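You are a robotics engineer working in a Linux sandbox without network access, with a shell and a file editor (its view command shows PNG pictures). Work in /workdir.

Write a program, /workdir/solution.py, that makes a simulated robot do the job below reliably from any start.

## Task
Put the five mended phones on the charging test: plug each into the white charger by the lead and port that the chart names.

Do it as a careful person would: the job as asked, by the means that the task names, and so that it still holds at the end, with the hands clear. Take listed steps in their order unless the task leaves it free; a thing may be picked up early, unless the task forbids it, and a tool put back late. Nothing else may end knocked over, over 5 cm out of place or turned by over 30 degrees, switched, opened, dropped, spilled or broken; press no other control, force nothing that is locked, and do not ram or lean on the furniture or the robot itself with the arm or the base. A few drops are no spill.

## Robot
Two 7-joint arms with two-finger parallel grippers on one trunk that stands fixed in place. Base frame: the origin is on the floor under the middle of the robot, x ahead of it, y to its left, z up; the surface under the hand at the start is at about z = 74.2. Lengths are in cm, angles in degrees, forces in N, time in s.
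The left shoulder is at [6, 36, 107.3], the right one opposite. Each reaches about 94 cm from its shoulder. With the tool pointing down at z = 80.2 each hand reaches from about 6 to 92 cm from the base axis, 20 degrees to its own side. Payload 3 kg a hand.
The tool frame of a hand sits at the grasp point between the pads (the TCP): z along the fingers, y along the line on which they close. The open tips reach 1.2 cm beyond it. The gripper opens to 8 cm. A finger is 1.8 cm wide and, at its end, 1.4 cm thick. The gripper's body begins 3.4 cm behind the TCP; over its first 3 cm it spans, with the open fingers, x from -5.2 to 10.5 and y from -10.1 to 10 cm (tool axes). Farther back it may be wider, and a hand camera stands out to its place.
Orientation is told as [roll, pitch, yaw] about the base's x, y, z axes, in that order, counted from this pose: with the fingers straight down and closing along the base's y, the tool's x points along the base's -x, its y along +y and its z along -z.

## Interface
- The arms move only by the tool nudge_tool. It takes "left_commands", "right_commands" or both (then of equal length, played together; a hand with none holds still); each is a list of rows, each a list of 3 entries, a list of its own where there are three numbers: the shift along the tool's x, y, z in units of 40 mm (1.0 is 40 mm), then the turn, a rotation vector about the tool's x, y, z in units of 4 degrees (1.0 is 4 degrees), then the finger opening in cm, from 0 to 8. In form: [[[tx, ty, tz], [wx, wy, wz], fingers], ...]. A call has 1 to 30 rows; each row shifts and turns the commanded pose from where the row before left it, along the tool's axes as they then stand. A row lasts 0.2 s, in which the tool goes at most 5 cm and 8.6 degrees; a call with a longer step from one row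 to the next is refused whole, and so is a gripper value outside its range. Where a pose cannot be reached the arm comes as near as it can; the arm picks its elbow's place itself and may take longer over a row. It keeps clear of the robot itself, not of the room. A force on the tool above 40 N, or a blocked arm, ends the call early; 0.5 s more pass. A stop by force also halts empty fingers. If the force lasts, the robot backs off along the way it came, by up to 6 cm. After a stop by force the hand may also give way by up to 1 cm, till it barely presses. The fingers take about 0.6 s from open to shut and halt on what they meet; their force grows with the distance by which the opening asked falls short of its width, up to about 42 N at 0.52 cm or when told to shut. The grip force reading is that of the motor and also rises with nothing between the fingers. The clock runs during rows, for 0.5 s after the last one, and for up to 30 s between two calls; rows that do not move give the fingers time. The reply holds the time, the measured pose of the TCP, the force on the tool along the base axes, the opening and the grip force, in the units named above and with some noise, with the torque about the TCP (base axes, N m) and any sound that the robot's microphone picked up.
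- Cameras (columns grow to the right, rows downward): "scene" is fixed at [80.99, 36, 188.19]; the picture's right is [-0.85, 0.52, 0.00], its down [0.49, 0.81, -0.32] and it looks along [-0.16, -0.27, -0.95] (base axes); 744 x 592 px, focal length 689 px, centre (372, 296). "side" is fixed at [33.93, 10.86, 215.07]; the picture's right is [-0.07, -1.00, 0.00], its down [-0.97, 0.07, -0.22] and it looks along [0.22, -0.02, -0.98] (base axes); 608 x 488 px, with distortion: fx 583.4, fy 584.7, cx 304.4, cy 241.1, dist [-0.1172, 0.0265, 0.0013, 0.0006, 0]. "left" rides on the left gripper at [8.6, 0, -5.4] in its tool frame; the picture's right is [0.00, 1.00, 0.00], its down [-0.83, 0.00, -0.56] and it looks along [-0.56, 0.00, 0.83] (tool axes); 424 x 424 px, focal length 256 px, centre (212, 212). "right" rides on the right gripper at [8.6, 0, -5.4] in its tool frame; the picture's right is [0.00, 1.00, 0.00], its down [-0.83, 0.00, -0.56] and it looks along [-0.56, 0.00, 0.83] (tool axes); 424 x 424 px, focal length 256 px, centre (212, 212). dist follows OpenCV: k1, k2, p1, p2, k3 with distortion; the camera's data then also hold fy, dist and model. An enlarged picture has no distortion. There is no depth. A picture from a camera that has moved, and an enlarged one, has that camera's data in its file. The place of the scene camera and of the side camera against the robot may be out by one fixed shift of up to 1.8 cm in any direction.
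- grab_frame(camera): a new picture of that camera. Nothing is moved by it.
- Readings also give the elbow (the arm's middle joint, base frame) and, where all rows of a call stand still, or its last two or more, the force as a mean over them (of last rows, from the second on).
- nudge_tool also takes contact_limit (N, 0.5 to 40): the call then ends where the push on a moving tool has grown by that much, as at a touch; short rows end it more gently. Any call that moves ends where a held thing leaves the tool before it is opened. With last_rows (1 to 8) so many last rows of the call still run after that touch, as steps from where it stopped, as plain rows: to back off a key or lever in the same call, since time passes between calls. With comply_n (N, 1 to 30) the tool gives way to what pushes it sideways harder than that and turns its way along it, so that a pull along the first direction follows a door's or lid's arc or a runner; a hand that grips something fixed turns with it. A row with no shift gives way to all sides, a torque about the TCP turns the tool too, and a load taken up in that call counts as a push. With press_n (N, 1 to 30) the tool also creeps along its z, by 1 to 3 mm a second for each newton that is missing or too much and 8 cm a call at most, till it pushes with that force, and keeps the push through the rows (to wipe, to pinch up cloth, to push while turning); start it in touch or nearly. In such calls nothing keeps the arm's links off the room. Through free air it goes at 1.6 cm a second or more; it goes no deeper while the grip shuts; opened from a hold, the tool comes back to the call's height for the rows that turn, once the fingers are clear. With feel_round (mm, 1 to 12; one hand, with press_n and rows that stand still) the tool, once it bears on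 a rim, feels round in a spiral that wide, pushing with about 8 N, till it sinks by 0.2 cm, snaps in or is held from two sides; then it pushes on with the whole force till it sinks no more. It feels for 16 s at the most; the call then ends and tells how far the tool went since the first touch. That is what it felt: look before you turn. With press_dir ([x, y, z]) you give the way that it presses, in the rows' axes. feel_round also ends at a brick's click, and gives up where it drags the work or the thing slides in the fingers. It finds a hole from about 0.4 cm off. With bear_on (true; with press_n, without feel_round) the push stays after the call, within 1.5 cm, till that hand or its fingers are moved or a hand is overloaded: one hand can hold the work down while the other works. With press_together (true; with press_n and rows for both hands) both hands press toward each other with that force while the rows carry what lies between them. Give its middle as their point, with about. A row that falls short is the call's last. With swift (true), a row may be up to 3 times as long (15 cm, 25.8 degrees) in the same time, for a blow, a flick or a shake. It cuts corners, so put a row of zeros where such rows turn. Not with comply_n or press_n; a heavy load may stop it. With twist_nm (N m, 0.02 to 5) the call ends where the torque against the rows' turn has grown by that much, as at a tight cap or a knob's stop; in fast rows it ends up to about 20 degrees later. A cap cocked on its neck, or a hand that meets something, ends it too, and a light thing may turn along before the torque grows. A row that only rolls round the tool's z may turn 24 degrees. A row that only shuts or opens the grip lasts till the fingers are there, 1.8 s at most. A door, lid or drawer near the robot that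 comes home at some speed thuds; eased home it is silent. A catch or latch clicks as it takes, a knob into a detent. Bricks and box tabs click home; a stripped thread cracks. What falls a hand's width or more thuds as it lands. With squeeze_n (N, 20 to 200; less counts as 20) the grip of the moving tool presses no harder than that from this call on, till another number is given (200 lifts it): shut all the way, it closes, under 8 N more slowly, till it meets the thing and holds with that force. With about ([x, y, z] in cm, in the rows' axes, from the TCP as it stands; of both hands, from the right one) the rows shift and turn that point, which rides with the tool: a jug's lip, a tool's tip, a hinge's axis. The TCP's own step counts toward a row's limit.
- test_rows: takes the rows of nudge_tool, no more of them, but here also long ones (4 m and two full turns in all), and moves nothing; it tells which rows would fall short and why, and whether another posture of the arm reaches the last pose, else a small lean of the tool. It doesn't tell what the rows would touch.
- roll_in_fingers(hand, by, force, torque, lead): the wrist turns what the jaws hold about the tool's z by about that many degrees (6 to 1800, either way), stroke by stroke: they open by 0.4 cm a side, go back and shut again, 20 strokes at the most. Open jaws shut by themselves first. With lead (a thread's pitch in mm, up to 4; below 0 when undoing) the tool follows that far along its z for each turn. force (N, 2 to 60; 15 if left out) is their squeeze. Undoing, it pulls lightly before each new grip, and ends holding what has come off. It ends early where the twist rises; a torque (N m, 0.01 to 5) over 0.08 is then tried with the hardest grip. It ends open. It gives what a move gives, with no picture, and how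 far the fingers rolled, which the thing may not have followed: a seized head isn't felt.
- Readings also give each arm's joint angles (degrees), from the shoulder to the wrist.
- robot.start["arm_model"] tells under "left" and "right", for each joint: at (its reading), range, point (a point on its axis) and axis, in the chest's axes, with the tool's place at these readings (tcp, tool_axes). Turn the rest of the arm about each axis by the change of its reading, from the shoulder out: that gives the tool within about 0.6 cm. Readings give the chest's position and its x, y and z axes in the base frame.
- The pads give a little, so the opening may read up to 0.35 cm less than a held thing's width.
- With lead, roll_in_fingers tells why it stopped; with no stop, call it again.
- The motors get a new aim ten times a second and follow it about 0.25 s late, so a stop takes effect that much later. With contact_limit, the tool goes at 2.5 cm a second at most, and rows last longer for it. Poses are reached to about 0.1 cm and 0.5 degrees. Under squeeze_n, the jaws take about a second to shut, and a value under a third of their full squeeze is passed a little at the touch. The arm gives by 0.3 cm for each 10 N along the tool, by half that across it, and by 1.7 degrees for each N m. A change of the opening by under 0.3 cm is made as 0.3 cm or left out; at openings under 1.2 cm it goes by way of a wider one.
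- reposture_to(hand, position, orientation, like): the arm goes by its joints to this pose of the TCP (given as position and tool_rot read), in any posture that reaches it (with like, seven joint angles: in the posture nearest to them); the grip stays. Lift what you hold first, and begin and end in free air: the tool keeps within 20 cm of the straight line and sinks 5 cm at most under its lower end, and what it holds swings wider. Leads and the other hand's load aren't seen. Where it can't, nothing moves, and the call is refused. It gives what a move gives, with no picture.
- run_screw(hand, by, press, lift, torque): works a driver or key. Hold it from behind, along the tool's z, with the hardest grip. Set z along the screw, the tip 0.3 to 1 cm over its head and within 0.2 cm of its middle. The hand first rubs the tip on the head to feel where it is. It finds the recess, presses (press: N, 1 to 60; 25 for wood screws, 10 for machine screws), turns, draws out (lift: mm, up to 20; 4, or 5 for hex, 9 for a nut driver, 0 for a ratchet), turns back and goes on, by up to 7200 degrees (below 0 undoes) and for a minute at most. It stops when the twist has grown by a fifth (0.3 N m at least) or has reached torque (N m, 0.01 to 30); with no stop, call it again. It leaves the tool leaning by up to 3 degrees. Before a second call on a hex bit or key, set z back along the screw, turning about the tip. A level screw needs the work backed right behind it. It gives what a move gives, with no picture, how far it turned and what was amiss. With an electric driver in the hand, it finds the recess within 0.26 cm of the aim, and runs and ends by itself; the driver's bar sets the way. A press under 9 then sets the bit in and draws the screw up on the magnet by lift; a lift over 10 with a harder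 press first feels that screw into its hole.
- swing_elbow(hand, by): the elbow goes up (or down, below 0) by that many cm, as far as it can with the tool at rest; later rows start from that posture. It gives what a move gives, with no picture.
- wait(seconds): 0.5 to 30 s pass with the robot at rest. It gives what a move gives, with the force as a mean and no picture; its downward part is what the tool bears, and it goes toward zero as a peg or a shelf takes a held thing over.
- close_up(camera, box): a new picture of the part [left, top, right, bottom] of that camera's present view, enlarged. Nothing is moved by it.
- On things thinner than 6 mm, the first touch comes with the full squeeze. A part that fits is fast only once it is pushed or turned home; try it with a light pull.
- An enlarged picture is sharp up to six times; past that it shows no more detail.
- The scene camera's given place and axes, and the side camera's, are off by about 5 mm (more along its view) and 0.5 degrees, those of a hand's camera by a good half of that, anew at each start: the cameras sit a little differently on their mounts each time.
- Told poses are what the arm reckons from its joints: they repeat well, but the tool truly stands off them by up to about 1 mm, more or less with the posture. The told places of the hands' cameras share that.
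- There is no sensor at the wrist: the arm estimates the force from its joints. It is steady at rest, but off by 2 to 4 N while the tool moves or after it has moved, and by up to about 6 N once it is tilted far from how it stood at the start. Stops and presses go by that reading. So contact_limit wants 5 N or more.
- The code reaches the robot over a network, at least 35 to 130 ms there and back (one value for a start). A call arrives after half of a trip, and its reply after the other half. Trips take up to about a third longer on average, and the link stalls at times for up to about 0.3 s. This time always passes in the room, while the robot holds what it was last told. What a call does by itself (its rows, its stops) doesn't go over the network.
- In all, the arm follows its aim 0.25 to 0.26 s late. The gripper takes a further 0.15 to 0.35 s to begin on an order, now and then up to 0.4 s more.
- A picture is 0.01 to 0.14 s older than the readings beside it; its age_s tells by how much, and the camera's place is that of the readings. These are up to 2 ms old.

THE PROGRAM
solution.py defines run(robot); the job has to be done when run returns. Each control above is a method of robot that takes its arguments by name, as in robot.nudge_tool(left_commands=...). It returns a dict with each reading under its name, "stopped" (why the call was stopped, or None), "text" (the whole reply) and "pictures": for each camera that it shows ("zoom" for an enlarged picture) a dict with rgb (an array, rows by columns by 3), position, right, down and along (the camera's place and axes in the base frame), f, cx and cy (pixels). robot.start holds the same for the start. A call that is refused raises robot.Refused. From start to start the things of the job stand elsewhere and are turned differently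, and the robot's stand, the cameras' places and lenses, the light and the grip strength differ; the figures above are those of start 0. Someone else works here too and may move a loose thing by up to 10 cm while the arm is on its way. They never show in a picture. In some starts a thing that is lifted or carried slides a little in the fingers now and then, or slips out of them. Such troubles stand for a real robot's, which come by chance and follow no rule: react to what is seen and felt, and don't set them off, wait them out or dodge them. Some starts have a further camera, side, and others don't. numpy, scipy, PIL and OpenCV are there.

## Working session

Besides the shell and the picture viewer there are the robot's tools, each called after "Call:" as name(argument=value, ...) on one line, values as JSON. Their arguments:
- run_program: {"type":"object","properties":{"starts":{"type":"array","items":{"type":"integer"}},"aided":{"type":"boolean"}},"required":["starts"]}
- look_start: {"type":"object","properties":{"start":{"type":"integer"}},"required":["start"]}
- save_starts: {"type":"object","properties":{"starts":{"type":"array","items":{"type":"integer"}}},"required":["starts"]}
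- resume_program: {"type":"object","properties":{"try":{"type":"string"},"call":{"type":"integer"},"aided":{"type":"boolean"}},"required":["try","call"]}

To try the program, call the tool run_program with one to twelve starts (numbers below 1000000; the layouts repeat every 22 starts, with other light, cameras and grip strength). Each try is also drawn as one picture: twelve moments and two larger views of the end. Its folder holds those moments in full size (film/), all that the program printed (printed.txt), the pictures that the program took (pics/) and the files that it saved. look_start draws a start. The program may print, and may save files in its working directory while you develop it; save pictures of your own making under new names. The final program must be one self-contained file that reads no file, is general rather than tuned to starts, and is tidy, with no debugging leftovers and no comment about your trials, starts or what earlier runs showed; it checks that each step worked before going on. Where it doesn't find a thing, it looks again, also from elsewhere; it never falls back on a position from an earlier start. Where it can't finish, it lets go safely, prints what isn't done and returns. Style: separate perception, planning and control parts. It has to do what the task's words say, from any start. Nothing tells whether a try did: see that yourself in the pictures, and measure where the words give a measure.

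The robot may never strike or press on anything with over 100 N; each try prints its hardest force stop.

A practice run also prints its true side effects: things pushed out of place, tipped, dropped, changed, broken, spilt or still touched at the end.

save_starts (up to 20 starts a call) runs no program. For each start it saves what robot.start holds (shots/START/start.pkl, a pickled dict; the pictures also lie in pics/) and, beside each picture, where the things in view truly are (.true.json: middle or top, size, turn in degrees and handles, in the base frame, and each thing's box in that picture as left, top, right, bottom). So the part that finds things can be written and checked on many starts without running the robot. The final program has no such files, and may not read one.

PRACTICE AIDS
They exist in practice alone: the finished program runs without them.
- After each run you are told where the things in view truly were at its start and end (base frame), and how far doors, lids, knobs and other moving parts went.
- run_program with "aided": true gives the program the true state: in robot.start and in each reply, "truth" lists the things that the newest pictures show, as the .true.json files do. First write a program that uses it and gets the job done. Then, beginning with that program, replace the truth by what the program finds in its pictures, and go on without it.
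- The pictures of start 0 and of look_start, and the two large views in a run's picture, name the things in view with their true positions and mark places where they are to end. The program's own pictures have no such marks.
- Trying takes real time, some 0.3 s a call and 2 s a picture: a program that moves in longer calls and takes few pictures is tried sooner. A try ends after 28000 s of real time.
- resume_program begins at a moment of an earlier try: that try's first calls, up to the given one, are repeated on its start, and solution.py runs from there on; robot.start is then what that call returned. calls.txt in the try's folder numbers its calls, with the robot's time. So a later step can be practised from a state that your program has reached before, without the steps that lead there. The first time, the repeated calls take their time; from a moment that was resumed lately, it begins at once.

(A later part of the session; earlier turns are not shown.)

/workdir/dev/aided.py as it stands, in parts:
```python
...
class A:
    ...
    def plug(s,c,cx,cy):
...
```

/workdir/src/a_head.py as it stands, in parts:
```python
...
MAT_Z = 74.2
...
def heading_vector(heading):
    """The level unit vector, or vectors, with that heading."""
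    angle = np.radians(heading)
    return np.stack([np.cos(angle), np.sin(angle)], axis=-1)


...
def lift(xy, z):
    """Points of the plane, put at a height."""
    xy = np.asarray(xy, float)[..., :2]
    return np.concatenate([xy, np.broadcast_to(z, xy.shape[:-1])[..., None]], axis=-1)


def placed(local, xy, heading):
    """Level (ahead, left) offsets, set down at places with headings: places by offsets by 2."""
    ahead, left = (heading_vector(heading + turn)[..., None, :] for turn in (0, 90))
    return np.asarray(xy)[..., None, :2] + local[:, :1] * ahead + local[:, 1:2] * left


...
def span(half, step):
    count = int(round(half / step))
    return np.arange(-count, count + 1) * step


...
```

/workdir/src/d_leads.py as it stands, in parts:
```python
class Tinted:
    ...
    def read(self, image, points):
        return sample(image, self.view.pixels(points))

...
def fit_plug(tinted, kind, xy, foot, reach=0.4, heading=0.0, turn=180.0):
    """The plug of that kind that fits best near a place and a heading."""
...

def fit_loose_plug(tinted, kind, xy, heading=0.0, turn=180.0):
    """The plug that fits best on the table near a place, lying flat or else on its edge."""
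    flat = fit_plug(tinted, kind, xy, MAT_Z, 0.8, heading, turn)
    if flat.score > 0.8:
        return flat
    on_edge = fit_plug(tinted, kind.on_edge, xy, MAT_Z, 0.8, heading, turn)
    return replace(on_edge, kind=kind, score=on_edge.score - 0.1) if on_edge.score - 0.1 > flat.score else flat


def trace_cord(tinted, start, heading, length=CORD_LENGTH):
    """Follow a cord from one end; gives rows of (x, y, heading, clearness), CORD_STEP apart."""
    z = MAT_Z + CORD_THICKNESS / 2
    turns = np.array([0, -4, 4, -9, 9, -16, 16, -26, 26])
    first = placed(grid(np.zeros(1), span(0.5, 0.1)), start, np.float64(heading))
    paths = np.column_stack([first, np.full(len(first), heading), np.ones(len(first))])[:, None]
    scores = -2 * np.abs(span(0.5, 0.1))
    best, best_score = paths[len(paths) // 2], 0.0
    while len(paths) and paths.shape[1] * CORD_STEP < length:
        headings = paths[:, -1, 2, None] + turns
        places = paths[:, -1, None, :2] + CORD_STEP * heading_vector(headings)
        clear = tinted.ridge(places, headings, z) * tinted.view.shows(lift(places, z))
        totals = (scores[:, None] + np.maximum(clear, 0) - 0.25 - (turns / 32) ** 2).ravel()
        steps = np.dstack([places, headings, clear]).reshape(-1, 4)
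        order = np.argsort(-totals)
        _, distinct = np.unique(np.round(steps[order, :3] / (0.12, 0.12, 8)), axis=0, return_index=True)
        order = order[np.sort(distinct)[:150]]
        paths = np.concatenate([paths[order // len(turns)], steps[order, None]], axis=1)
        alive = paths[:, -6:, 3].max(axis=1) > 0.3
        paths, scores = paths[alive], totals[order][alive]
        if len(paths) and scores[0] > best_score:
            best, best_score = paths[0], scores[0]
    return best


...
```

```bash
cd /workdir; sed -n 300,560p src/g_control.py
```

```text
        arms, opening = self.arms, 3.4
        here = arms.pose()
        above = replace(here, pitch=0.0).moved(up=touch_height(0) - touch_height(here.pitch) + kind.height + 0.05)
        self.tipping_side *= -1
        arms.grip(opening)
        arms.go(above, stride=0.5)
        arms.go(above.moved(left=self.tipping_side * (opening - kind.height + kind.width * 1.5) / 2),
                stride=0.3, contact_limit=self.SNAG)
        self.release(0.5)

    def check_hold(self, step):
        """A plug that is only to be laid elsewhere may be held by its flat sides too."""
        least, most = (step.kind.height if step.goal else step.kind.width) - 0.3, step.kind.width + 0.1
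        if step.by_cord:
            least, most = 0.05, CORD_THICKNESS - 0.02
        if not least < self.arms.reading("opening") < most:
            raise Trouble(f"the fingers do not hold the lead properly: {self.arms.reading('opening')} cm")

    def carry(self, step, pose):
        """Take what is held to a pose, minding for snags."""
        self.arms.go(pose, stride=0.9, contact_limit=self.SNAG)
        self.check_hold(step)

    def haul(self, step):
        """Lift what was taken and bring it along the step's route, remembering the way back."""
        self.check_hold(step)
        self.trail = [self.arms.pose()]
        for pose in step.route(self.trail[0], self.station):
            self.carry(step, pose)
            self.trail.append(pose)

    def lay_down(self, pose):
        self.arms.ease_to(pose.moved(up=0.6), 0.5, self.SNAG)
        self.arms.ease_to(pose.moved(up=0.12), 0.12, self.SNAG)
        self.release(0.9)

    def release(self, rise):
        """Open a little, rise clear, and open wide so that no cord stays on top of a pad."""
        arms, self.trail = self.arms, []
        opening = arms.grip(max(arms.reading("opening") + 0.75, CORD_OPENING))
        up, right = rise * heading_vector(arms.pose().roll)
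        arms.ease_to(arms.pose().moved(0, -right, up), 1.0, 15)
        arms.grip(min(opening + 2.0, 5.0))

    # Plugging in

    def find_port(self, step):
        """See the port from beside it and from the stage before it, and the plug on the way there."""
        kind, heading = step.kind, self.station.heading
        near = step.lead.port(kind, self.station)
        inward = -1 if self.station.local(near)[1] > 0 else 1

        def stage(port):
            return seated_grasp(kind, port, heading).moved(-STAGE)

        def attempt(side):
            self.carry(step, stage(near).moved(*side))
            beside, port = self.eyes.close(near, 3.0), near
            self.carry(step, stage(near).moved(-2, up=3))
            from_above = self.eyes.held(kind)
            for _ in range(2):
                self.carry(step, stage(port))
                before, (port, score) = port, fit_port([self.eyes.close(port, 2.2), beside], kind, near, heading)
                if abs(self.station.local(port)[1] - self.station.local(before)[1]) < 0.2:
                    break
            if score < 0.6:
                raise Trouble("the port does not show")
            return port, [from_above, self.eyes.held(kind)]

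        return first_that_works(attempt, [(2, 6.5 * inward, 4), (2, 3.5 * inward, 7), (0, -6 * inward, 4)])

    def measure(self, step):
        """See the port and the held plug; gives the port and the pose that seats the plug."""
        port, views = self.find_port(step)
        level, (ahead, up) = tool_axes(GRASP_PITCH, 0.0), hold_of(step.kind)
        held, (pitch, roll), score = fit_held_plug(views, step.kind, np.array([ahead, 0, up]) @ level, level)
        if score < 0.3 or not -16 < pitch < 20 or abs(roll) > 22:
            raise Trouble("the plug sits badly in the fingers")
        port = lift(port, 0.3 * port[2] + 0.7 * step.kind.port_z)
        inside = Pose(port, GRASP_PITCH + pitch, self.station.heading, roll).moved(-step.kind.length / 2)
        return port, replace(inside, position=inside.position - inside.axes @ held).moved(up=0.03)

    def seat(self, kind, seated, aims):
        """Push the plug straight at the port, and at places just round it; gives whether it snapped in."""
        arms, overrun = self.arms, 1.2
        arms.heard.discard("snap")
        for left, up in aims:
            aim = seated.moved(0, left, up)
            before = aim.moved(-kind.metal - 0.5)
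            arms.go(before, stride=0.5)
            arms.settle(before)
            depth = kind.metal + overrun - arms.push(aim.moved(overrun), kind.push)
            if "snap" not in arms.heard and depth > 0.15:
                arms.push(aim.moved(overrun), kind.push + 5)
            if "snap" in arms.heard:
                return True
            arms.go(arms.pose().moved(-max(depth, 0) - 0.5), stride=0.3)
            if depth > 0.3:
                break
        return False

    def drive_home(self, kind):
        """Push a plug that is in its port on, till it goes no farther."""
        for _ in range(3):
            if self.arms.push(self.arms.pose().moved(1.5), kind.push) > 1.4:
                return

    def plug_in(self, step):
        arms, kind = self.arms, step.kind
        for aims in self.AIMS:
            port, seated = self.measure(step)
            near = seated.moved(-kind.metal - 1.1)
            arms.go(arms.pose().moved(up=1.0), near.moved(up=1.0), near, stride=1.0)
            if self.seat(kind, seated, aims):
                step.lead.plugged[kind] = port
                self.drive_home(kind)
                self.release(3.0)
                return
            self.check_hold(step)
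            arms.go(near.moved(-0.5), near.moved(-2.5, up=2), stride=0.5)
        raise Trouble("the plug does not go in")

    def push_home(self, lead, plug):
        """Grasp a plug that stands out of its port and push it the rest of the way."""
        arms, kind = self.arms, plug.kind
        grasp = plug_grasp(kind, lift(plug.xy, lead.plugged[kind][2]), self.station.heading)
        arms.use(self.reach.best_hand(grasp, arms.hand))
        arms.fingers[arms.hand] = kind.width + 0.65
        arms.travel(grasp.moved(up=3))
        arms.go(grasp, stride=0.4, contact_limit=8)
        if abs(arms.grip(0.0) - kind.width) < 0.3:
            self.drive_home(kind)
        self.release(3.0)

    def inspect(self, lead, kind):
        """The plug at a port and how far it stands out, seen from the side; or None."""
        port, heading = lead.plugged[kind], self.station.heading
        middle = port - lift(heading_vector(heading), 0) * kind.length / 2
        hand = self.reach.best_hand(seated_grasp(kind, port, heading), self.arms.hand)
        side = -1 if hand == "left" else 1
        self.arms.use(hand)
        self.arms.fingers[hand] = 4.0
        for turn, pitch, ahead in ((90, -5, 2), (60, -15, 2), (30, -15, 1), (0, -15, 0), (0, -15, -3)):
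            pose = Pose(middle, pitch, heading + side * turn).moved(ahead, up=11)
            if self.reach.margin(hand, pose) > 1:
                self.arms.travel(pose)
                seen = find_gap(self.eyes.close(middle, 5.0), self.station, lead, kind)
                if seen:
                    return seen
        return None

    def check_plugs(self, kind):
        """Look at each plug of a kind in its port; gives whether all were found fully home."""
        sound = True
        leads = [lead for lead in self.leads if kind in lead.plugged]
        for lead in sorted(leads, key=lambda lead: -self.station.local(lead.plugged[kind])[1]):
            seen = self.inspect(lead, kind)
            if seen is None:
                del lead.plugged[kind]
            elif seen[1] > self.LOOSE:
                self.push_home(lead, seen[0])
            sound &= seen is not None and seen[1] <= self.LOOSE
        return sound

    # The order of the work

    def carry_out(self, step):
        try:
            self.take(step)
            if self.is_on_edge(step):
                self.tip_over(step.kind)
            else:
                self.haul(step)
                if step.goal:
                    self.lay_down(step.goal)
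                else:
                    self.plug_in(step)
        except Trouble:
            slipped = bool(self.trail) and self.arms.reading("opening") < 0.05
            self.planner.note(step, badly_placed=not slipped)
            raise
        self.planner.note(step, badly_placed=False)

    def let_go(self):
        """Take whatever is still held back the way it came, put it down, and lift the hand."""
        arms = self.arms
        if self.trail and arms.reading("opening") > 0.05:
            place = self.trail[0]
            for pose in reversed(self.trail[1:]):
                if not any(arms.ease_to(pose, 0.9, self.SNAG) for _ in range(2)):
                    place = arms.pose().at(place.position[2])
                    break
            arms.ease_to(place.moved(up=1.0), 0.7, self.SNAG)
            self.lay_down(place)
        elif self.trail or arms.pose().position[2] < TRAVEL_Z - 1:
            self.release(0.9)
        if arms.pose().position[2] < TRAVEL_Z:
            arms.play(arms.rows([arms.pose().at(TRAVEL_Z)], 1.0))

    def loose_ends(self):
        return [(lead, kind) for kind in KINDS for lead in self.leads if kind not in lead.plugged]

    def work(self):
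        """Gives whether all ten plugs were seen to be home at the end."""
        for hand in HANDS:
            self.calibrate(hand)
        self.station = self.find_phones()
        self.reach.wall = self.station.place(0.0, LEFT_WALL)[1]
        self.leads = self.read_orders()
        charger_checked, idle = False, 0
        for _ in range(self.ROUNDS):
            loose = self.loose_ends()
            try:
                if "pop" in self.arms.heard:
                    self.arms.heard.remove("pop")
                    for kind in KINDS:
                        self.check_plugs(kind)
                    continue
                if not loose:
                    if self.check_plugs(SMALL) and self.check_plugs(LARGE):
                        return True
                    continue
                step = self.next_step(loose[0][1])
                idle = 0 if step else idle + 1
                if step and step.kind is SMALL and not step.goal and not charger_checked:
                    charger_checked = True
                    if not self.check_plugs(LARGE):
                        continue
                if step:
                    self.carry_out(step)
                elif idle == 2:
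                    break
            except Trouble as trouble:
                print(f"Trying again: {trouble}")
                self.let_go()
        return False


def run(robot):
    job = Job(robot)
    try:
        done = job.work()
    except (Trouble, robot.Refused) as trouble:
        print(f"Stopped: {trouble}")
        done = False
        job.let_go()
    try:
        job.arms.rest()
    except Trouble as trouble:
        print(f"The hand did not get to its rest: {trouble}")
    if done:
        print("All five phones are plugged in as the chart says.")
    for lead, kind in job.loose_ends():
        print(f"Not done: the {kind.name} plug of the lead for phone {lead.phone + 1} from the left.")
    if not done and not job.loose_ends():
        print("Not done: the plugs were not all seen to be home.")
```

```bash
cd /workdir; cat src/e_close.py src/b_view.py; cat dev/wrap.py dev/build.sh
```

```text
def port_outline(size, gap):
    """Pairs of points just inside and outside of a port's opening, as (left, up)."""
    wide, high = np.array(size) / 2
    pairs = []
    for side in (-1, 1):
        pairs += [((c, side * (high - gap)), (c, side * (high + gap)))
                  for c in np.linspace(-0.85, 0.85, 8) * wide]
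        pairs += [((side * (wide - gap), h), (side * (wide + gap), h))
                  for h in np.linspace(-0.6, 0.6, 5) * high]
    return np.array(pairs).transpose(1, 0, 2)


def fit_port(views, kind, near, heading):
    """The middle of a port, and the fit in the poorest view; its distance needs two views."""
    depth = len(views) > 1
    walls = [log_grey(view.smooth) + 1.5 * np.abs(view.colour) for view in views]
    axes = Rotation.from_euler("z", heading, degrees=True).as_matrix().T
    sight = (near - views[0].position) @ axes.T
    ways = np.array([sight / sight[0] @ axes, axes[1], axes[2]])

    def match(size, gap):
        inside, outside = port_outline(size, gap) @ axes[1:]

        def score(shifts):
            middles = (near + shifts @ ways)[:, None]
            return np.array([np.tanh(3 * (sample(wall, view.pixels(middles + outside))
                                          - sample(wall, view.pixels(middles + inside)))).mean(axis=1)
                             for view, wall in zip(views, walls)])
        return score

    fits = []
    for size in kind.ports:
        rough, fine = match(size, 0.09), match(size, 0.035)
        shift, _ = climb(lambda s: rough(s).sum(axis=0), np.zeros(3),
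                         [[(2.0 * depth, 0.25), (0.8, 0.08), (0.72, 0.08)]])
        shift, _ = climb(lambda s: fine(s).sum(axis=0), shift,
                         [[(0.4 * depth, 0.05), (0.1, 0.02), (0.1, 0.02)], [(0, 1), (0.02, 0.01), (0.02, 0.01)]])
        fits.append((near + shift @ ways, fine(shift[None]).min()))
    return max(fits, key=lambda fit: fit[1])


def fit_held_plug(views, kind, usual, level):
    """The middle of the plug between the fingers, the pitch and roll that would level it, and the fit.

    The views are in the tool's frame, with different things behind the plug, so that only its
    own edges show in all of them. usual is its expected middle; level has its expected axes as rows.
    """
    long, wide, high = kind.length / 2, kind.width / 2, kind.height / 2
    beside_cord = np.outer([-1, 1], np.linspace(0.34, wide - 0.18, 4)).ravel()
    flanks = np.repeat([-wide, wide], 4)
    edges = np.array([np.column_stack(np.broadcast_arrays(*edge)) for edge in (
        (long - 0.05, np.linspace(0.25 - wide, wide - 0.25, 8), high),
        (-long, beside_cord, high - 0.03), (-long, beside_cord, -high),
        (-long, flanks, np.tile(np.linspace(0.18 - high, high - 0.18, 4), 2)))])
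    across = np.zeros(edges.shape)
    across[:3, :, 2], across[3, :, 1] = 0.028, 0.028
    sight = (usual - views[0].position) @ level.T * (1, 0, 1)
    sight /= np.linalg.norm(sight)
    ways = np.array([sight, (-sight[2], 0, sight[0]), (0, 1, 0)])
    images = [np.log(blur(view.rgb, 1.5) + 0.08) for view in views]

    def sharpness(poses):
        turns = Rotation.from_euler("yx", poses[:, 3:], degrees=True).as_matrix()[:, None]
        sides = [usual + ((poses[:, :3] @ ways)[:, None, None] + (edges + gap) @ turns) @ level
                 for gap in (across, -across)]
        steps = [np.abs(np.subtract(*(sample(image, view.pixels(side)) for side in sides))).sum(axis=-1)
                 for view, image in zip(views, images)]
        return np.tanh(5 * np.min(steps, axis=0)).mean(axis=2)

    def merit(poses):
        unusual = np.sum((poses / (0.3, 0.5, 0.3, 9, 12)) ** 2, axis=1)
        return sharpness(poses) @ (0.3, 0.25, 0.3, 0.15) - 0.07 * np.sqrt(1 + 4 * unusual)

    stages = [[(0.75, 0.25), (0.81, 0.03), (0, 1), (27, 1.5), (0, 1)],
              [(0.2, 0.05), (0.03, 0.01), (0.12, 0.03), (1.5, 0.5), (4, 2)]]
    fits = []
    for roll in sorted(span(28, 7), key=abs):
        fits.append(climb(merit, [0, 0, 0, 0, roll], stages))
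        if fits[0][1] > 0.8:
            break
    pose, _ = max(fits, key=lambda fit: fit[1])
    return usual + pose[:2] @ ways[:2] @ level, pose[3:], sharpness(pose[None])[0, :3].mean()


def find_gap(view, station, lead, kind):
    """The plug at a port and how far it stands out of it; None if no plug shows there."""
    port, ahead = lead.plugged[kind], heading_vector(station.heading)
    face = port[:2]
    if kind is SMALL:
        face = find_phone_front(view, station.phones[lead.phone].colour, face, station.heading)
    if face is None:
        return None
    plug = fit_plug(Tinted(view, lead.colour), kind, face - (kind.length / 2 + 0.2) * ahead,
                    port[2] - kind.height / 2, 0.55, station.heading, 0)
    return (plug, (face - plug.xy) @ ahead - kind.length / 2) if plug.score > 0.35 else None


# ======================================================================== perception

def sample(image, pixels):
    """The image's values at (column, row) pairs."""
    flat = np.asarray(pixels, np.float32).reshape(-1, 2)
    padded = np.pad(flat, ((0, -len(flat) % 512), (0, 0))).reshape(-1, 512, 2)
    values = cv2.remap(image, padded, None, cv2.INTER_LINEAR, borderMode=cv2.BORDER_REPLICATE)
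    values = values.reshape((-1,) + image.shape[2:])[:len(flat)]
    return values.reshape(np.shape(pixels)[:-1] + image.shape[2:])


def blur(image, sigma):
    return cv2.GaussianBlur(image, (0, 0), sigma)


def disc(diameter):
    size = int(round(diameter)) | 1
    return cv2.getStructuringElement(cv2.MORPH_ELLIPSE, (size, size))


def stroke(length, heading):
    half = int(length / 2)
    mask = np.zeros((2 * half + 1,) * 2, np.uint8)
    mask[tuple(half + np.round(np.outer(heading_vector(heading), span(half, 1))).astype(int))] = 1
    return mask


def blobs(mask, least):
    """The (column, row) pairs of each connected part with at least that many pixels."""
    count, labels, stats, _ = cv2.connectedComponentsWithStats(mask.astype(np.uint8))
    found = []
    for label in range(1, count):
        left, top, width, height, area = stats[label]
        if area >= least:
            rows, columns = np.nonzero(labels[top:top + height, left:left + width] == label)
            found.append(np.column_stack([columns + left, rows + top]))
    return found


def chroma(rgb):
    """Colour as a complex number: its angle is the hue and its size the saturation."""
    red, green, blue = np.moveaxis(np.asarray(rgb), -1, 0)
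    return (red - (green + blue) / 2 + 0.866j * (green - blue)) / (np.max(rgb, axis=-1) + 0.06)


def log_grey(rgb):
    return np.log(np.mean(rgb, axis=-1) + 0.04).astype(np.float32)


def white_of(rgb):
    """The colour cast of a picture, from its bright and nearly grey parts."""
    pixels = rgb[::3, ::3].reshape(-1, 3)
    pixels = pixels[(np.abs(chroma(pixels)) < 0.3) & (pixels.max(axis=1) < 0.98)]
    pixels = pixels[pixels.sum(axis=1) >= np.percentile(pixels.sum(axis=1), 80)]
    return np.median(pixels / pixels.mean(axis=1, keepdims=True), axis=0)


@dataclass
class View:
    """A picture with its camera; the rows of axes are right, down and along."""
    rgb: np.ndarray
    position: np.ndarray
    axes: np.ndarray
    focal: float
    centre: np.ndarray

    @classmethod
    def of(cls, picture):
        return cls(np.asarray(picture["rgb"], np.float32) / 255,
                   np.array(picture["position"], float),
                   np.array([picture[key] for key in ("right", "down", "along")], float),
                   float(picture["f"]), np.array([picture["cx"], picture["cy"]]) - 0.5)

    @classmethod
    def joined(cls, whole, tiles):
        """One sharp view from enlarged parts, each brought to the exposure of the whole."""
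        zoom = tiles[0].focal / whole.focal
        size = np.round(np.array(whole.rgb.shape[1::-1]) * zoom).astype(int)
        rgb = cv2.resize(whole.rgb, tuple(size), interpolation=cv2.INTER_CUBIC)
        centre = (whole.centre + 0.5) * zoom - 0.5
        for tile in tiles:
            left, top = np.maximum(np.round(centre - tile.centre).astype(int), 0)
            part = rgb[top:top + tile.rgb.shape[0], left:left + tile.rgb.shape[1]]
            fine = tile.rgb[:part.shape[0], :part.shape[1]]
            ratio = (part[::4, ::4] + 0.01) / (fine[::4, ::4] + 0.01)
            part[:] = fine * np.median(ratio.reshape(-1, 3), axis=0)
        return cls(np.clip(rgb, 0, None), whole.position, whole.axes, tiles[0].focal, centre)

    @cached_property
    def smooth(self):
        return blur(self.rgb, 0.9)

    @cached_property
    def colour(self):
        return chroma(self.smooth).astype(np.complex64)

    def pixels(self, points):
        local = (np.asarray(points, float) - self.position) @ self.axes.T
        return self.centre + self.focal * local[..., :2] / np.maximum(local[..., 2:], 0.1)

    def rays(self, pixels):
        return lift((np.asarray(pixels, float) - self.centre) / self.focal, 1.0) @ self.axes

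    def shows(self, points):
        pixels = self.pixels(points)
        return np.all((pixels >= 0) & (pixels < self.rgb.shape[1::-1]), axis=-1)

    def at_height(self, points, z):
        """Where the lines of sight through those points meet another height."""
        rays = np.asarray(points, float) - self.position
        return self.position + rays * (z - self.position[2]) / rays[..., 2:]


class Plan:
    """A view redrawn from straight above for one height: rows run along x, columns along y."""

    def __init__(self, view, z, low, high, scale):
        self.view, self.z, self.low, self.scale = view, z, np.asarray(low, float), scale
        xs, ys = (np.arange(a, b, 1 / scale) for a, b in zip(low, high))
        self.xy = grid(xs, ys).reshape(len(xs), len(ys), 2)
        points = lift(self.xy, z)
        self.seen = view.shows(points)
        self.rgb = sample(view.rgb, view.pixels(points))

    def pixels(self, xy):
        return ((np.asarray(xy)[..., :2] - self.low) * self.scale)[..., ::-1]

    def places(self, pixels):
        return np.asarray(pixels)[..., ::-1] / self.scale + self.low

    def read(self, image, xy):
        return sample(image, self.pixels(xy))




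# ---- dev wrapper
import pickle as _pk, time as _tm, traceback as _tb
_LOG=open('log.txt','w'); _N=[0]; _T={}; _JOB=[None]; _CALL=[0]
_NAMES={'green':131,'red':1,'yellow':49,'blue':-137}
def _nm(c):
    c=chroma(c)
    return 'white' if abs(c)<.2 else min(_NAMES,key=lambda n:abs(wrap(np.degrees(np.angle(c))-_NAMES[n])))
def _log(*a):
    j=_JOB[0]; _LOG.write(f"[{_CALL[0]} {j.arms.state['t'] if j else 0:.0f}s] "+' '.join(str(np.round(x,2).tolist()) if isinstance(x,(np.ndarray,np.floating,float)) else str(x) for x in a)+'\n'); _LOG.flush()
def _pack(v):
    k=max(float(v.rgb.max()),1e-3)
    return dict(png=cv2.imencode('.png',np.round(np.clip(v.rgb/k,0,1)*255).astype(np.uint8),[cv2.IMWRITE_PNG_COMPRESSION,1])[1],k=k,position=v.position,axes=v.axes,focal=v.focal,centre=v.centre)
def _dump(tag,views,**k):
    _N[0]+=1; j=_JOB[0]
    st=j.station and dict(origin=j.station.origin,heading=j.station.heading,phones=[(p.front,p.colour) for p in j.station.phones])
    _pk.dump(dict(k,views=[_pack(v) for v in views],truth=dict(_T),station=st,hand=j.arms.hand,state={a:b for a,b in j.arms.state.items() if a not in('pictures','truth')},call=_CALL[0],
        leads=[(l.colour,l.phone,l.socket,{q.name:p for q,p in l.plugged.items()}) for l in j.leads]),open(f'd{_N[0]:03d}_{tag}.pkl','wb'))
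    return f'd{_N[0]:03d}'
def _true(name,kind,near=0):
    for n,t in _T.items():
        if name in n and 'plug' in n and ('large' in n)==(kind is LARGE) and t['_call']>=_CALL[0]-1:
            h=t['yaw']+90
            if near is not None and abs(wrap(h-near))>100: h+=180
            return np.array(t['centre'])-lift(kind.metal/2*heading_vector(h),0),h,t['tilt']
class _Robot:
    def __init__(s,r): s.r=r; s.start=r.start; s.Refused=r.Refused
    def __getattr__(s,n):
        f=getattr(s.r,n)
        def g(**k):
            r=f(**k); _CALL[0]+=1
            for t in r.get('truth') or []: _T[t['name']]=dict(t,_call=_CALL[0])
            if n=='nudge_tool':
                h=_JOB[0].arms.hand
                ex=[l[:230] for l in r['text'].split('\n') if not l.startswith(('left_','right_','t:','chest')) and 'joints allow' not in l and l.strip() and not l.startswith(('stops so far','hardest press'))]
                ex=[l.replace('the commanded pose is now the measured one','').replace("the commanded pose now lies on the row's line, as far along as the tool got",'').replace('the force on the tool changed by as much as was asked','contact').replace('it sank and bears again, or is held from two sides','sank').replace('tool went since the first touch','went') for l in ex]
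                if k.get('contact_limit')==7 and len(ex)==1 and 'contact' in ex[0]: ex=[]
                o={a:b for a,b in k.items() if 'commands' not in a and a!='press_dir'}
                if k.get('contact_limit',0)>15: ex=[l for l in ex if 'contact' not in l and l!='heard: snap']
                if ex: _log('   .',h[0],o,r[h+'_position'],r[h+'_tool_rot'],'F',r[h+'_force'],r[h+'_opening'],ex)
            return r
        return g
_T0=Tinted.__init__
def _ti(s,view,colour): _T0(s,view,colour); s.name=_nm(colour); s.colour=colour
Tinted.__init__=_ti
_S0=Scene.__init__
def _sc(s,view,station,leads):
    t=_tm.process_time(); _S0(s,view,station,leads)
    o=[]
    for l in leads:
        for k in KINDS:
            if k in l.plugged: continue
            p=s.plugs.get((l,k)); tr=[t for n,t in _T.items() if _nm(l.colour) in n and 'plug' in n and ('large' in n)==(k is LARGE) and t['_call']>=_CALL[0]-10]
            e=''
            if p and tr:
                d=np.linalg.norm(p.ahead(k.metal/2)-tr[0]['centre'][:2]); a=abs(wrap(2*(p.heading-tr[0]['yaw']-90)))/2
                if d>.7 or a>10: e=f' !ERR {d:.1f} {a:.0f}'
            if not p and tr: e=f" !true {station.local(tr[0]['centre']).round(1)} z{tr[0]['centre'][2]} t{tr[0]['tilt']}"
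            o.append(f"{_nm(l.colour)[0]}{k.name[0].upper()}"+(f"({station.local(p.xy)[0]:.0f},{station.local(p.xy)[1]:.0f},{p.heading:.0f}|{p.score:.2f})" if p else '(-)')+e)
    _log('SCENE',_dump('scene',[view]),' '.join(o),f'cpu{_tm.process_time()-t:.1f}')
Scene.__init__=_sc
_C0=Job.carry_out; _STEP=[None]
def _co(s,step):
    _STEP[0]=step
    _log('STEP',_nm(step.lead.colour),step.kind.name,step.hand,'cost',float(step.cost),'cord',step.by_cord,'at',s.station.local(step.xy),'pitch/turn/head',step.grip.pitch,step.grip.turn,round(wrap(step.heading)),'goal',step.goal and (s.station.local(step.goal.position).round(1).tolist(),round(wrap(step.goal.yaw-step.grip.turn))),'way',[(s.station.local(p.position).round().tolist(),round(wrap(p.yaw-step.grip.turn))) for p in step.way])
    try: _C0(s,step)
    except Trouble as e: _log('TROUBLE',e); raise
Job.carry_out=_co
_A0=Job.aim
def _aim(s,step):
    c0=s.eyes.close; V=[]
    s.eyes.close=lambda *a:(V.append(c0(*a)),V[-1])[1]
    try: g=_A0(s,step)
    finally:
        del s.eyes.close
        if V: d=_dump('aim',V,colour=step.lead.colour,kind=step.kind.name,xy=step.xy,heading=step.heading,by_cord=step.by_cord)
    t=_true(_nm(step.lead.colour),step.kind,step.heading)
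    if t and not step.by_cord:
        t=(t[0],t[1],t[2]); q=step.grip.pose(t[0][:2],t[1]); _log('  aim',d,'err',((g.position-q.position)@tool_axes(0,t[1]+180))[:2],round(wrap(g.yaw-t[1])),'z',t[0][2],'tilt',t[2])
    else: _log('  aim',d)
    return g
Job.aim=_aim
_D0=Arms.touch_down
def _td(s,pose):
    r=_D0(s,pose); _log('  touch',float(r)); return r
Arms.touch_down=_td
_G0=Arms.grip
def _gr(s,o):
    r=_G0(s,o)
    if o==0 and s.pose().position[2]<90: _log('  grip',r,s.reading('grip_force'))
    return r
Arms.grip=_gr
_P0=fit_port
def fit_port(views,kind,near,heading):
    r=_P0(views,kind,near,heading); _log('  port',_dump('port',views,kind=kind.name,near=near,heading=heading),r[0],'moved',r[0]-near,'score',r[1]); return r
_H0=fit_held_plug
def fit_held_plug(views,kind,usual,level):
    r=_H0(views,kind,usual,level); st=_STEP[0]; t=_true(_nm(st.lead.colour),kind); p=_JOB[0].arms.pose()
    _log('  held',_dump('held',views,colour=st.lead.colour,kind=kind.name),((r[0]-usual)@level.T)[::2],'up',r[1][0],'roll',r[1][1],'score',float(r[2]),*(('true',(t[0]-p.position-p.axes@usual)[::2],'up',t[2]-90) if t else ())); return r
_F0=find_gap
def find_gap(view,station,lead,kind):
    r=_F0(view,station,lead,kind); t=_true(_nm(lead.colour),kind)
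    _log('  gap',_dump('gap',[view],colour=lead.colour,kind=kind.name),_nm(lead.colour),kind.name,r and (round(float(r[1]),2),round(r[0].score,2)),*(('true',t[0]+[kind.length/2,0,0],'port',lead.plugged[kind]) if t else ())); return r
_J0=Job.__init__
def _ji(s,robot): _J0(s,robot); _JOB[0]=s
Job.__init__=_ji
_R0=Job.read_orders
def _ro(s):
    s.leads=_R0(s); _log('ORDERS',s.station.origin,s.station.heading,s.station.local([p.front for p in s.station.phones])[:,0],[(_nm(l.colour),int(l.phone),s.station.local(l.socket).round(1).tolist()) for l in s.leads],'cam',[((s.eyes.places[h]-CAMERA_PLACE)@CAMERA_AXES.T).round(2).tolist() for h in HANDS]); return s.leads
Job.read_orders=_ro
_S1=Job.seat
_PU=Arms.push; _PS=[]
def _pu(s,target,force):
    r=_PU(s,target,force); _PS.append(f"{r:.2f}"+'s'*('snap' in s.heard)+'~'*(not s.state['stopped'])); return r
Arms.push=_pu
_DH=Job.drive_home
def _dh(s,kind):
    _PS.clear(); _DH(s,kind); _log('  home',' '.join(_PS),s.arms.pose().position)
Job.drive_home=_dh
def _se(s,kind,seated):
    _PS.clear(); r=_S1(s,kind,seated); _log('  seat',r,'off',s.arms.pose().position-seated.position,'pushes',' '.join(_PS)); return r
Job.seat=_se
_L0=Job.let_go
_TR=[0]
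def _lg(s):
    _L0(s); _TR[0]+=1
    if _TR[0]==6: _log('DEV ABORT'); raise Trouble('dev abort')
Job.let_go=_lg
_PH=Job.push_home
def _ph(s,lead,plug): _log('PUSH_HOME',_nm(lead.colour),plug.kind.name); _PH(s,lead,plug)
Job.push_home=_ph
_SW=Arms.swing_to
def _sw(s,target):
    t0=s.state['t']; _SW(s,target); q=s.reading('joint angles'); e=np.linalg.norm(s.pose().position-target.position)
    ex=[l[:150] for l in s.state['text'].split('\n') if not l.startswith(('left_','right_','t:','chest','stops so far')) and l.strip()]
    if abs(q[2])>35 or e>.5 or s.state['stopped'] or [l for l in ex if 'leant' in l or 'heard' in l]: _log('  swing',s.hand,np.round(q).tolist(),float(e),ex)
Arms.swing_to=_sw
Job.ROUNDS=30
_run0=run
def run(robot):
    t=_tm.time()
    try: _run0(_Robot(robot))
    except Exception:
        _log('CRASH',_tb.format_exc()); print(_tb.format_exc()[-700:])
    _log('END real',round(_tm.time()-t),'cpu',round(_tm.process_time()))
#!/bin/bash
# build.sh [dev]
cd /workdir; cat src/[a-z]_*.py > solution.py
[ "$1" = dev ] && cat dev/wrap.py >> solution.py
python -c "import ast;ast.parse(open('solution.py').read())" && python -m pyflakes solution.py 2>/dev/null | head; wc -l solution.py
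```

```bash
cd /workdir; cat dev/t_scene.py dev/lib.py dev/t_held.py; ls runs; ls dev
```

```text
exec(open('/workdir/dev/lib.py').read())
# t_scene.py GLOB [n...] : plug finding against truth
from multiprocessing import Pool
def one(f):
    run=f.split('/')[-2]; n=int(f.split('/')[-1][1:4]); d=dump(run,n); st=d['station']
    t0=time.time(); sc=Scene(d['view'],st,d['leads']); o=[]; N=0
    for l in d['leads']:
        for k in KINDS:
            if k in l.plugged: continue
            p=sc.plugs.get((l,k)); tr=[t for a,t in d['truth'].items() if nm(l.colour) in a and 'plug' in a and ('large' in a)==(k is LARGE) and t['_call']>=d['call']-10]
            tag=nm(l.colour)[0]+k.name[0].upper(); N+=1
            if p and tr:
                e=np.linalg.norm(p.ahead(k.metal/2)-tr[0]['centre'][:2]); a=abs(wrap(2*(p.heading-tr[0]['yaw']-90)))/2
                if e>.8 or a>12: o.append(f"ERR {tag} {st.local(p.xy).round()} {p.score:.2f} d{e:.1f} a{a:.0f}")
                elif p.score<.6: o.append(f"weak {tag} {p.score:.2f}")
            elif p: o.append(f"?? {tag} {st.local(p.xy).round()} {p.score:.2f}")
            elif tr: o.append(f"miss {tag} {st.local(tr[0]['centre']).round()} z{tr[0]['centre'][2]} t{tr[0]['tilt']}")
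    return run,n,o,N,time.time()-t0
fs=sorted(glob.glob(f'/workdir/runs/{sys.argv[1]}/d*_scene.pkl'))
if sys.argv[2:]: fs=[f for f in fs if str(int(f.split('/')[-1][1:4])) in sys.argv[2:]]
cv2.setNumThreads(1)
with Pool(2) as P:
    R=P.map(one,fs,1)
for run,n,o,N,t in R:
    if o: print(run[-7:],n,'; '.join(o))
print(len(R),'scenes',sum(r[3] for r in R),'plugs',sum(len(r[2]) for r in R),'bad','mean t',np.mean([r[4] for r in R]).round(1))
import glob,pickle,sys,time
exec(''.join(open(f).read() for f in sorted(glob.glob('/workdir/'+__import__('os').environ.get('SRC','src')+'/[a-z]_*.py'))))
def load(path):
    d=pickle.load(open(path,'rb'))
    whole=View.of(d['full']); tiles=[View.of(t) for t in d['tiles']]
    v=View.joined(whole,tiles) if len(tiles)>1 else tiles[0]
    d['whole']=whole; d['T']={t['name']:t for t in d['truth'] or []}
    return v,d
S17=[23,25,27,30,34,39,41,42]
def bgr(rgb,flip=True):
    a=np.clip(rgb*255,0,255).astype(np.uint8)
    if a.ndim==2: a=np.dstack([a]*3)
    a=a[...,::-1]
    return np.ascontiguousarray(a[::-1,::-1] if flip else a)
def sheet(ims,cols,w,path='/workdir/v/t.png'):
    ims=[cv2.resize(i,(w,int(w*i.shape[0]/i.shape[1])),interpolation=cv2.INTER_AREA) for i in ims]
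    h=max(i.shape[0] for i in ims); ims=[np.pad(i,((0,h-i.shape[0]),(0,0),(0,0))) for i in ims]
    ims+=[ims[0]*0]*(-len(ims)%cols)
    cv2.imwrite(path,np.vstack([np.hstack(ims[i:i+cols]) for i in range(0,len(ims),cols)]))
def unpack(p):
    rgb=cv2.imdecode(p['png'],cv2.IMREAD_COLOR).astype(np.float32)/255*p['k']
    return View(rgb,p['position'],p['axes'],p['focal'],p['centre'])
def dump(run,n):
    f=glob.glob(f'/workdir/runs/{run}/d{n:03d}_*.pkl')[0]
    d=pickle.load(open(f,'rb')); d['views']=[unpack(p) for p in d['views']]; d['view']=d['views'][0]
    s=d['station']
    if s: d['station']=Station(s['origin'],s['heading'],[Phone(*p) for p in s['phones']])
    d['leads']=[Lead(c,p,s,{(LARGE if k=='large' else SMALL):v for k,v in pl.items()}) for c,p,s,pl in d['leads']]
    if 'kind' in d: d['kind']=LARGE if d['kind']=='large' else SMALL
    return d
_NAMES={'green':131,'red':1,'yellow':49,'blue':-137}
def nm(c):
    c=chroma(c)
    return 'white' if abs(c)<.2 else min(_NAMES,key=lambda n:abs(wrap(np.degrees(np.angle(c))-_NAMES[n])))
exec(open('/workdir/dev/lib.py').read())
level=tool_axes(GRASP_PITCH,0.); ims=[]
for pat in sys.argv[1:]:
  for f in sorted(glob.glob(f'/workdir/runs/{pat}/d*_held.pkl')):
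    run=f.split('/')[-2]; n=int(f.split('/')[-1][1:4]); d=dump(run,n); k=d['kind']; h=d['hand']; st=d['state']
    r,p,y=st[h+'_tool_rot']; ax=tool_axes(p,y,r); pos=np.array(st[h+'_position'])
    vs=d['views']
    if np.abs(vs[0].position).max()>20: vs=[View(v.rgb,(v.position-pos)@ax,CAMERA_AXES,v.focal,v.centre) for v in vs]
    a,u=hold_of(k); us=np.array([a,0,u])@level
    t0=time.time(); m,(up,ro),sc=fit_held_plug(vs,k,us,level)
    name=nm(d['colour']); T=[t for n_,t in d['truth'].items() if name in n_ and 'plug' in n_ and ('large' in n_)==(k is LARGE)][0]
    fl=abs(wrap(T['yaw']+90))>90; tu=T["tilt"]-90
    tm=(np.array(T['centre'])-k.metal/2*np.array([1,0,np.sin(np.radians(tu))])-pos)@ax
    e=(m-tm)@level.T; nose=e[2]+np.radians(up-tu)*(k.length/2+k.metal); pr=((us-tm)@level.T)[2]-np.radians(tu)*(k.length/2+k.metal)
    print(run,n,name[:3],k.name[0],'fit',((m-us)@level.T).round(2)[::2],"up",up,"roll",ro,"%.1fs"%(time.time()-t0),"true up",tu,'sc %.2f'%sc,'err x %.2f nose z %.2f | prior %.2f'%(e[0],nose,pr),'***' if abs(nose)>.28 or abs(up-tu)>4 else '')
003_start0
004_start0
005_start0
006_start0
007_start0
007_start1
007_start10
007_start2
007_start3
007_start4
007_start5
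007_start6
007_start7
007_start8
007_start9
008_start11
008_start12
008_start13
008_start14
008_start15
008_start16
008_start17
008_start18
008_start19
008_start20
008_start21
009_start0
010_start0
011_start0
012_start12
013_start0
014_start12
015_start12
016_start12
017_start23
017_start25
017_start27
017_start30
017_start34
017_start39
017_start41
017_start42
018_start0
018_start25
018_start27
018_start34
019_start0
019_start23
019_start25
019_start27
019_start34
019_start39
020_start0
020_start25
020_start27
020_start39
021_start39
022_start39
023_start25
024_start25
024_start39
024_start46
024_start48
024_start50
024_start52
024_start54
024_start57
025_start52
aided.py
base.py
bias.py
build.sh
crop.py
edge.py
elb.py
fing.py
geo1.py
hand.py
lg.sh
lib.py
mont.py
ortho.py
seats.py
see.py
show.py
t2.py
t3.py
t4.py
t5.py
t6.py
t7.py
t8.py
t_held.py
t_leads.py
t_scene.py
t_station.py
tile.py
touches.py
tr.py
tr.sh
track.py
wrap.py
ww.py
x_base.py
x_elb.py
x_peck.py
```

```bash
cd /workdir; cp -r src src_025; python - <<'E'
import re
p='src/d_leads.py'; s=open(p).read()
old=s[s.index('def fit_loose_plug'):s.index('def trace_cord')]
new='''def fit_loose_plug(tinted, kind, xy, heading=0.0, turn=180.0):
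    """The plug that fits best on the table near a place, lying flat or else on its edge.

    Two cords side by side are as wide as a plug on its edge, but they go on beyond its nose.
    """
    flat = fit_plug(tinted, kind, xy, MAT_Z, 0.8, heading, turn)
    if flat.score > 0.8:
        return flat
    narrow = fit_plug(tinted, kind.on_edge, xy, MAT_Z, 0.8, heading, turn)
    arc = (kind.length / 2 - 0.2, 0) + (kind.metal + 0.6) * heading_vector(span(60, 10))
    beyond = tinted.read(tinted.solid, lift(placed(arc, narrow.xy, narrow.heading), MAT_Z + kind.width / 2))
    narrow = replace(narrow, kind=kind, score=narrow.score - 0.1 - 0.4 * beyond.max())
    return max(flat, narrow, key=lambda plug: plug.score)


'''
open(p,'w').write(s.replace(old,new))
E
export OMP_NUM_THREADS=1
(time python dev/t_scene.py '024_start39' 11 15 19 23 27 35) 2>&1 | tail -12; python dev/t_scene.py '024_start50' 15;  python dev/t_scene.py '024_start25' 42; python dev/t_scene.py '024_start57'
```

```text
start39 11 miss gS [13. 17.] z74.5 t90
start39 15 miss gS [13. 19.] z74.5 t90
start39 23 miss gS [13. 19.] z74.5 t90
start39 27 miss gS [13. 19.] z74.5 t90
start39 35 ERR wS [24.  6.] 0.69 d20.0 a44
5 scenes 35 plugs 5 bad mean t 6.2

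real	0m19.437s
user	0m30.151s
sys	0m0.749s
start50 15 ERR bL [ 9. -8.] 0.68 d3.8 a9; ERR bS [13. -9.] 0.69 d4.6 a6
1 scenes 7 plugs 2 bad mean t 6.2
start25 42 miss wS [ 25. -22.] z74.3 t90
1 scenes 6 plugs 1 bad mean t 5.9
start57 46 miss wS [37. -9.] z74.6 t90
start57 50 miss wS [37. -9.] z74.6 t90
start57 54 miss wS [37. -9.] z74.6 t90
start57 58 miss wS [37. -9.] z74.6 t90
start57 60 miss wS [37. -9.] z74.6 t90
start57 64 miss wS [37. -9.] z74.6 t90
start57 65 miss wS [37. -9.] z74.6 t90
start57 66 miss wS [37. -9.] z74.6 t90
start57 67 miss wS [37. -9.] z74.6 t90
start57 69 miss wS [37. -9.] z74.6 t90
start57 70 miss wS [37. -9.] z74.6 t90
start57 71 miss wS [37. -9.] z74.6 t90
start57 72 miss wS [37. -9.] z74.6 t90
start57 74 miss wS [ 35. -13.] z74.7 t80
start57 75 miss wS [ 35. -13.] z74.7 t80
start57 76 miss wS [ 35. -13.] z74.7 t80
start57 77 miss wS [ 35. -13.] z74.7 t80
start57 78 miss wS [ 35. -13.] z74.7 t80
start57 79 miss wS [ 35. -13.] z74.7 t80
start57 80 miss wS [ 35. -13.] z74.7 t80
start57 81 miss wS [ 35. -13.] z74.7 t80
start57 83 miss wS [ 33. -11.] z74.9 t63
start57 84 miss wS [ 33. -11.] z74.9 t63
start57 85 ERR wS [ 33. -11.] 0.74 d0.3 a28
start57 87 miss wS [ 33. -11.] z74.9 t63
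start57 88 miss wS [ 33. -11.] z74.9 t63
start57 89 ERR wS [ 33. -11.] 0.72 d0.3 a28
start57 91 ERR wS [ 33. -11.] 0.52 d0.4 a35
40 scenes 122 plugs 28 bad mean t 3.8
```

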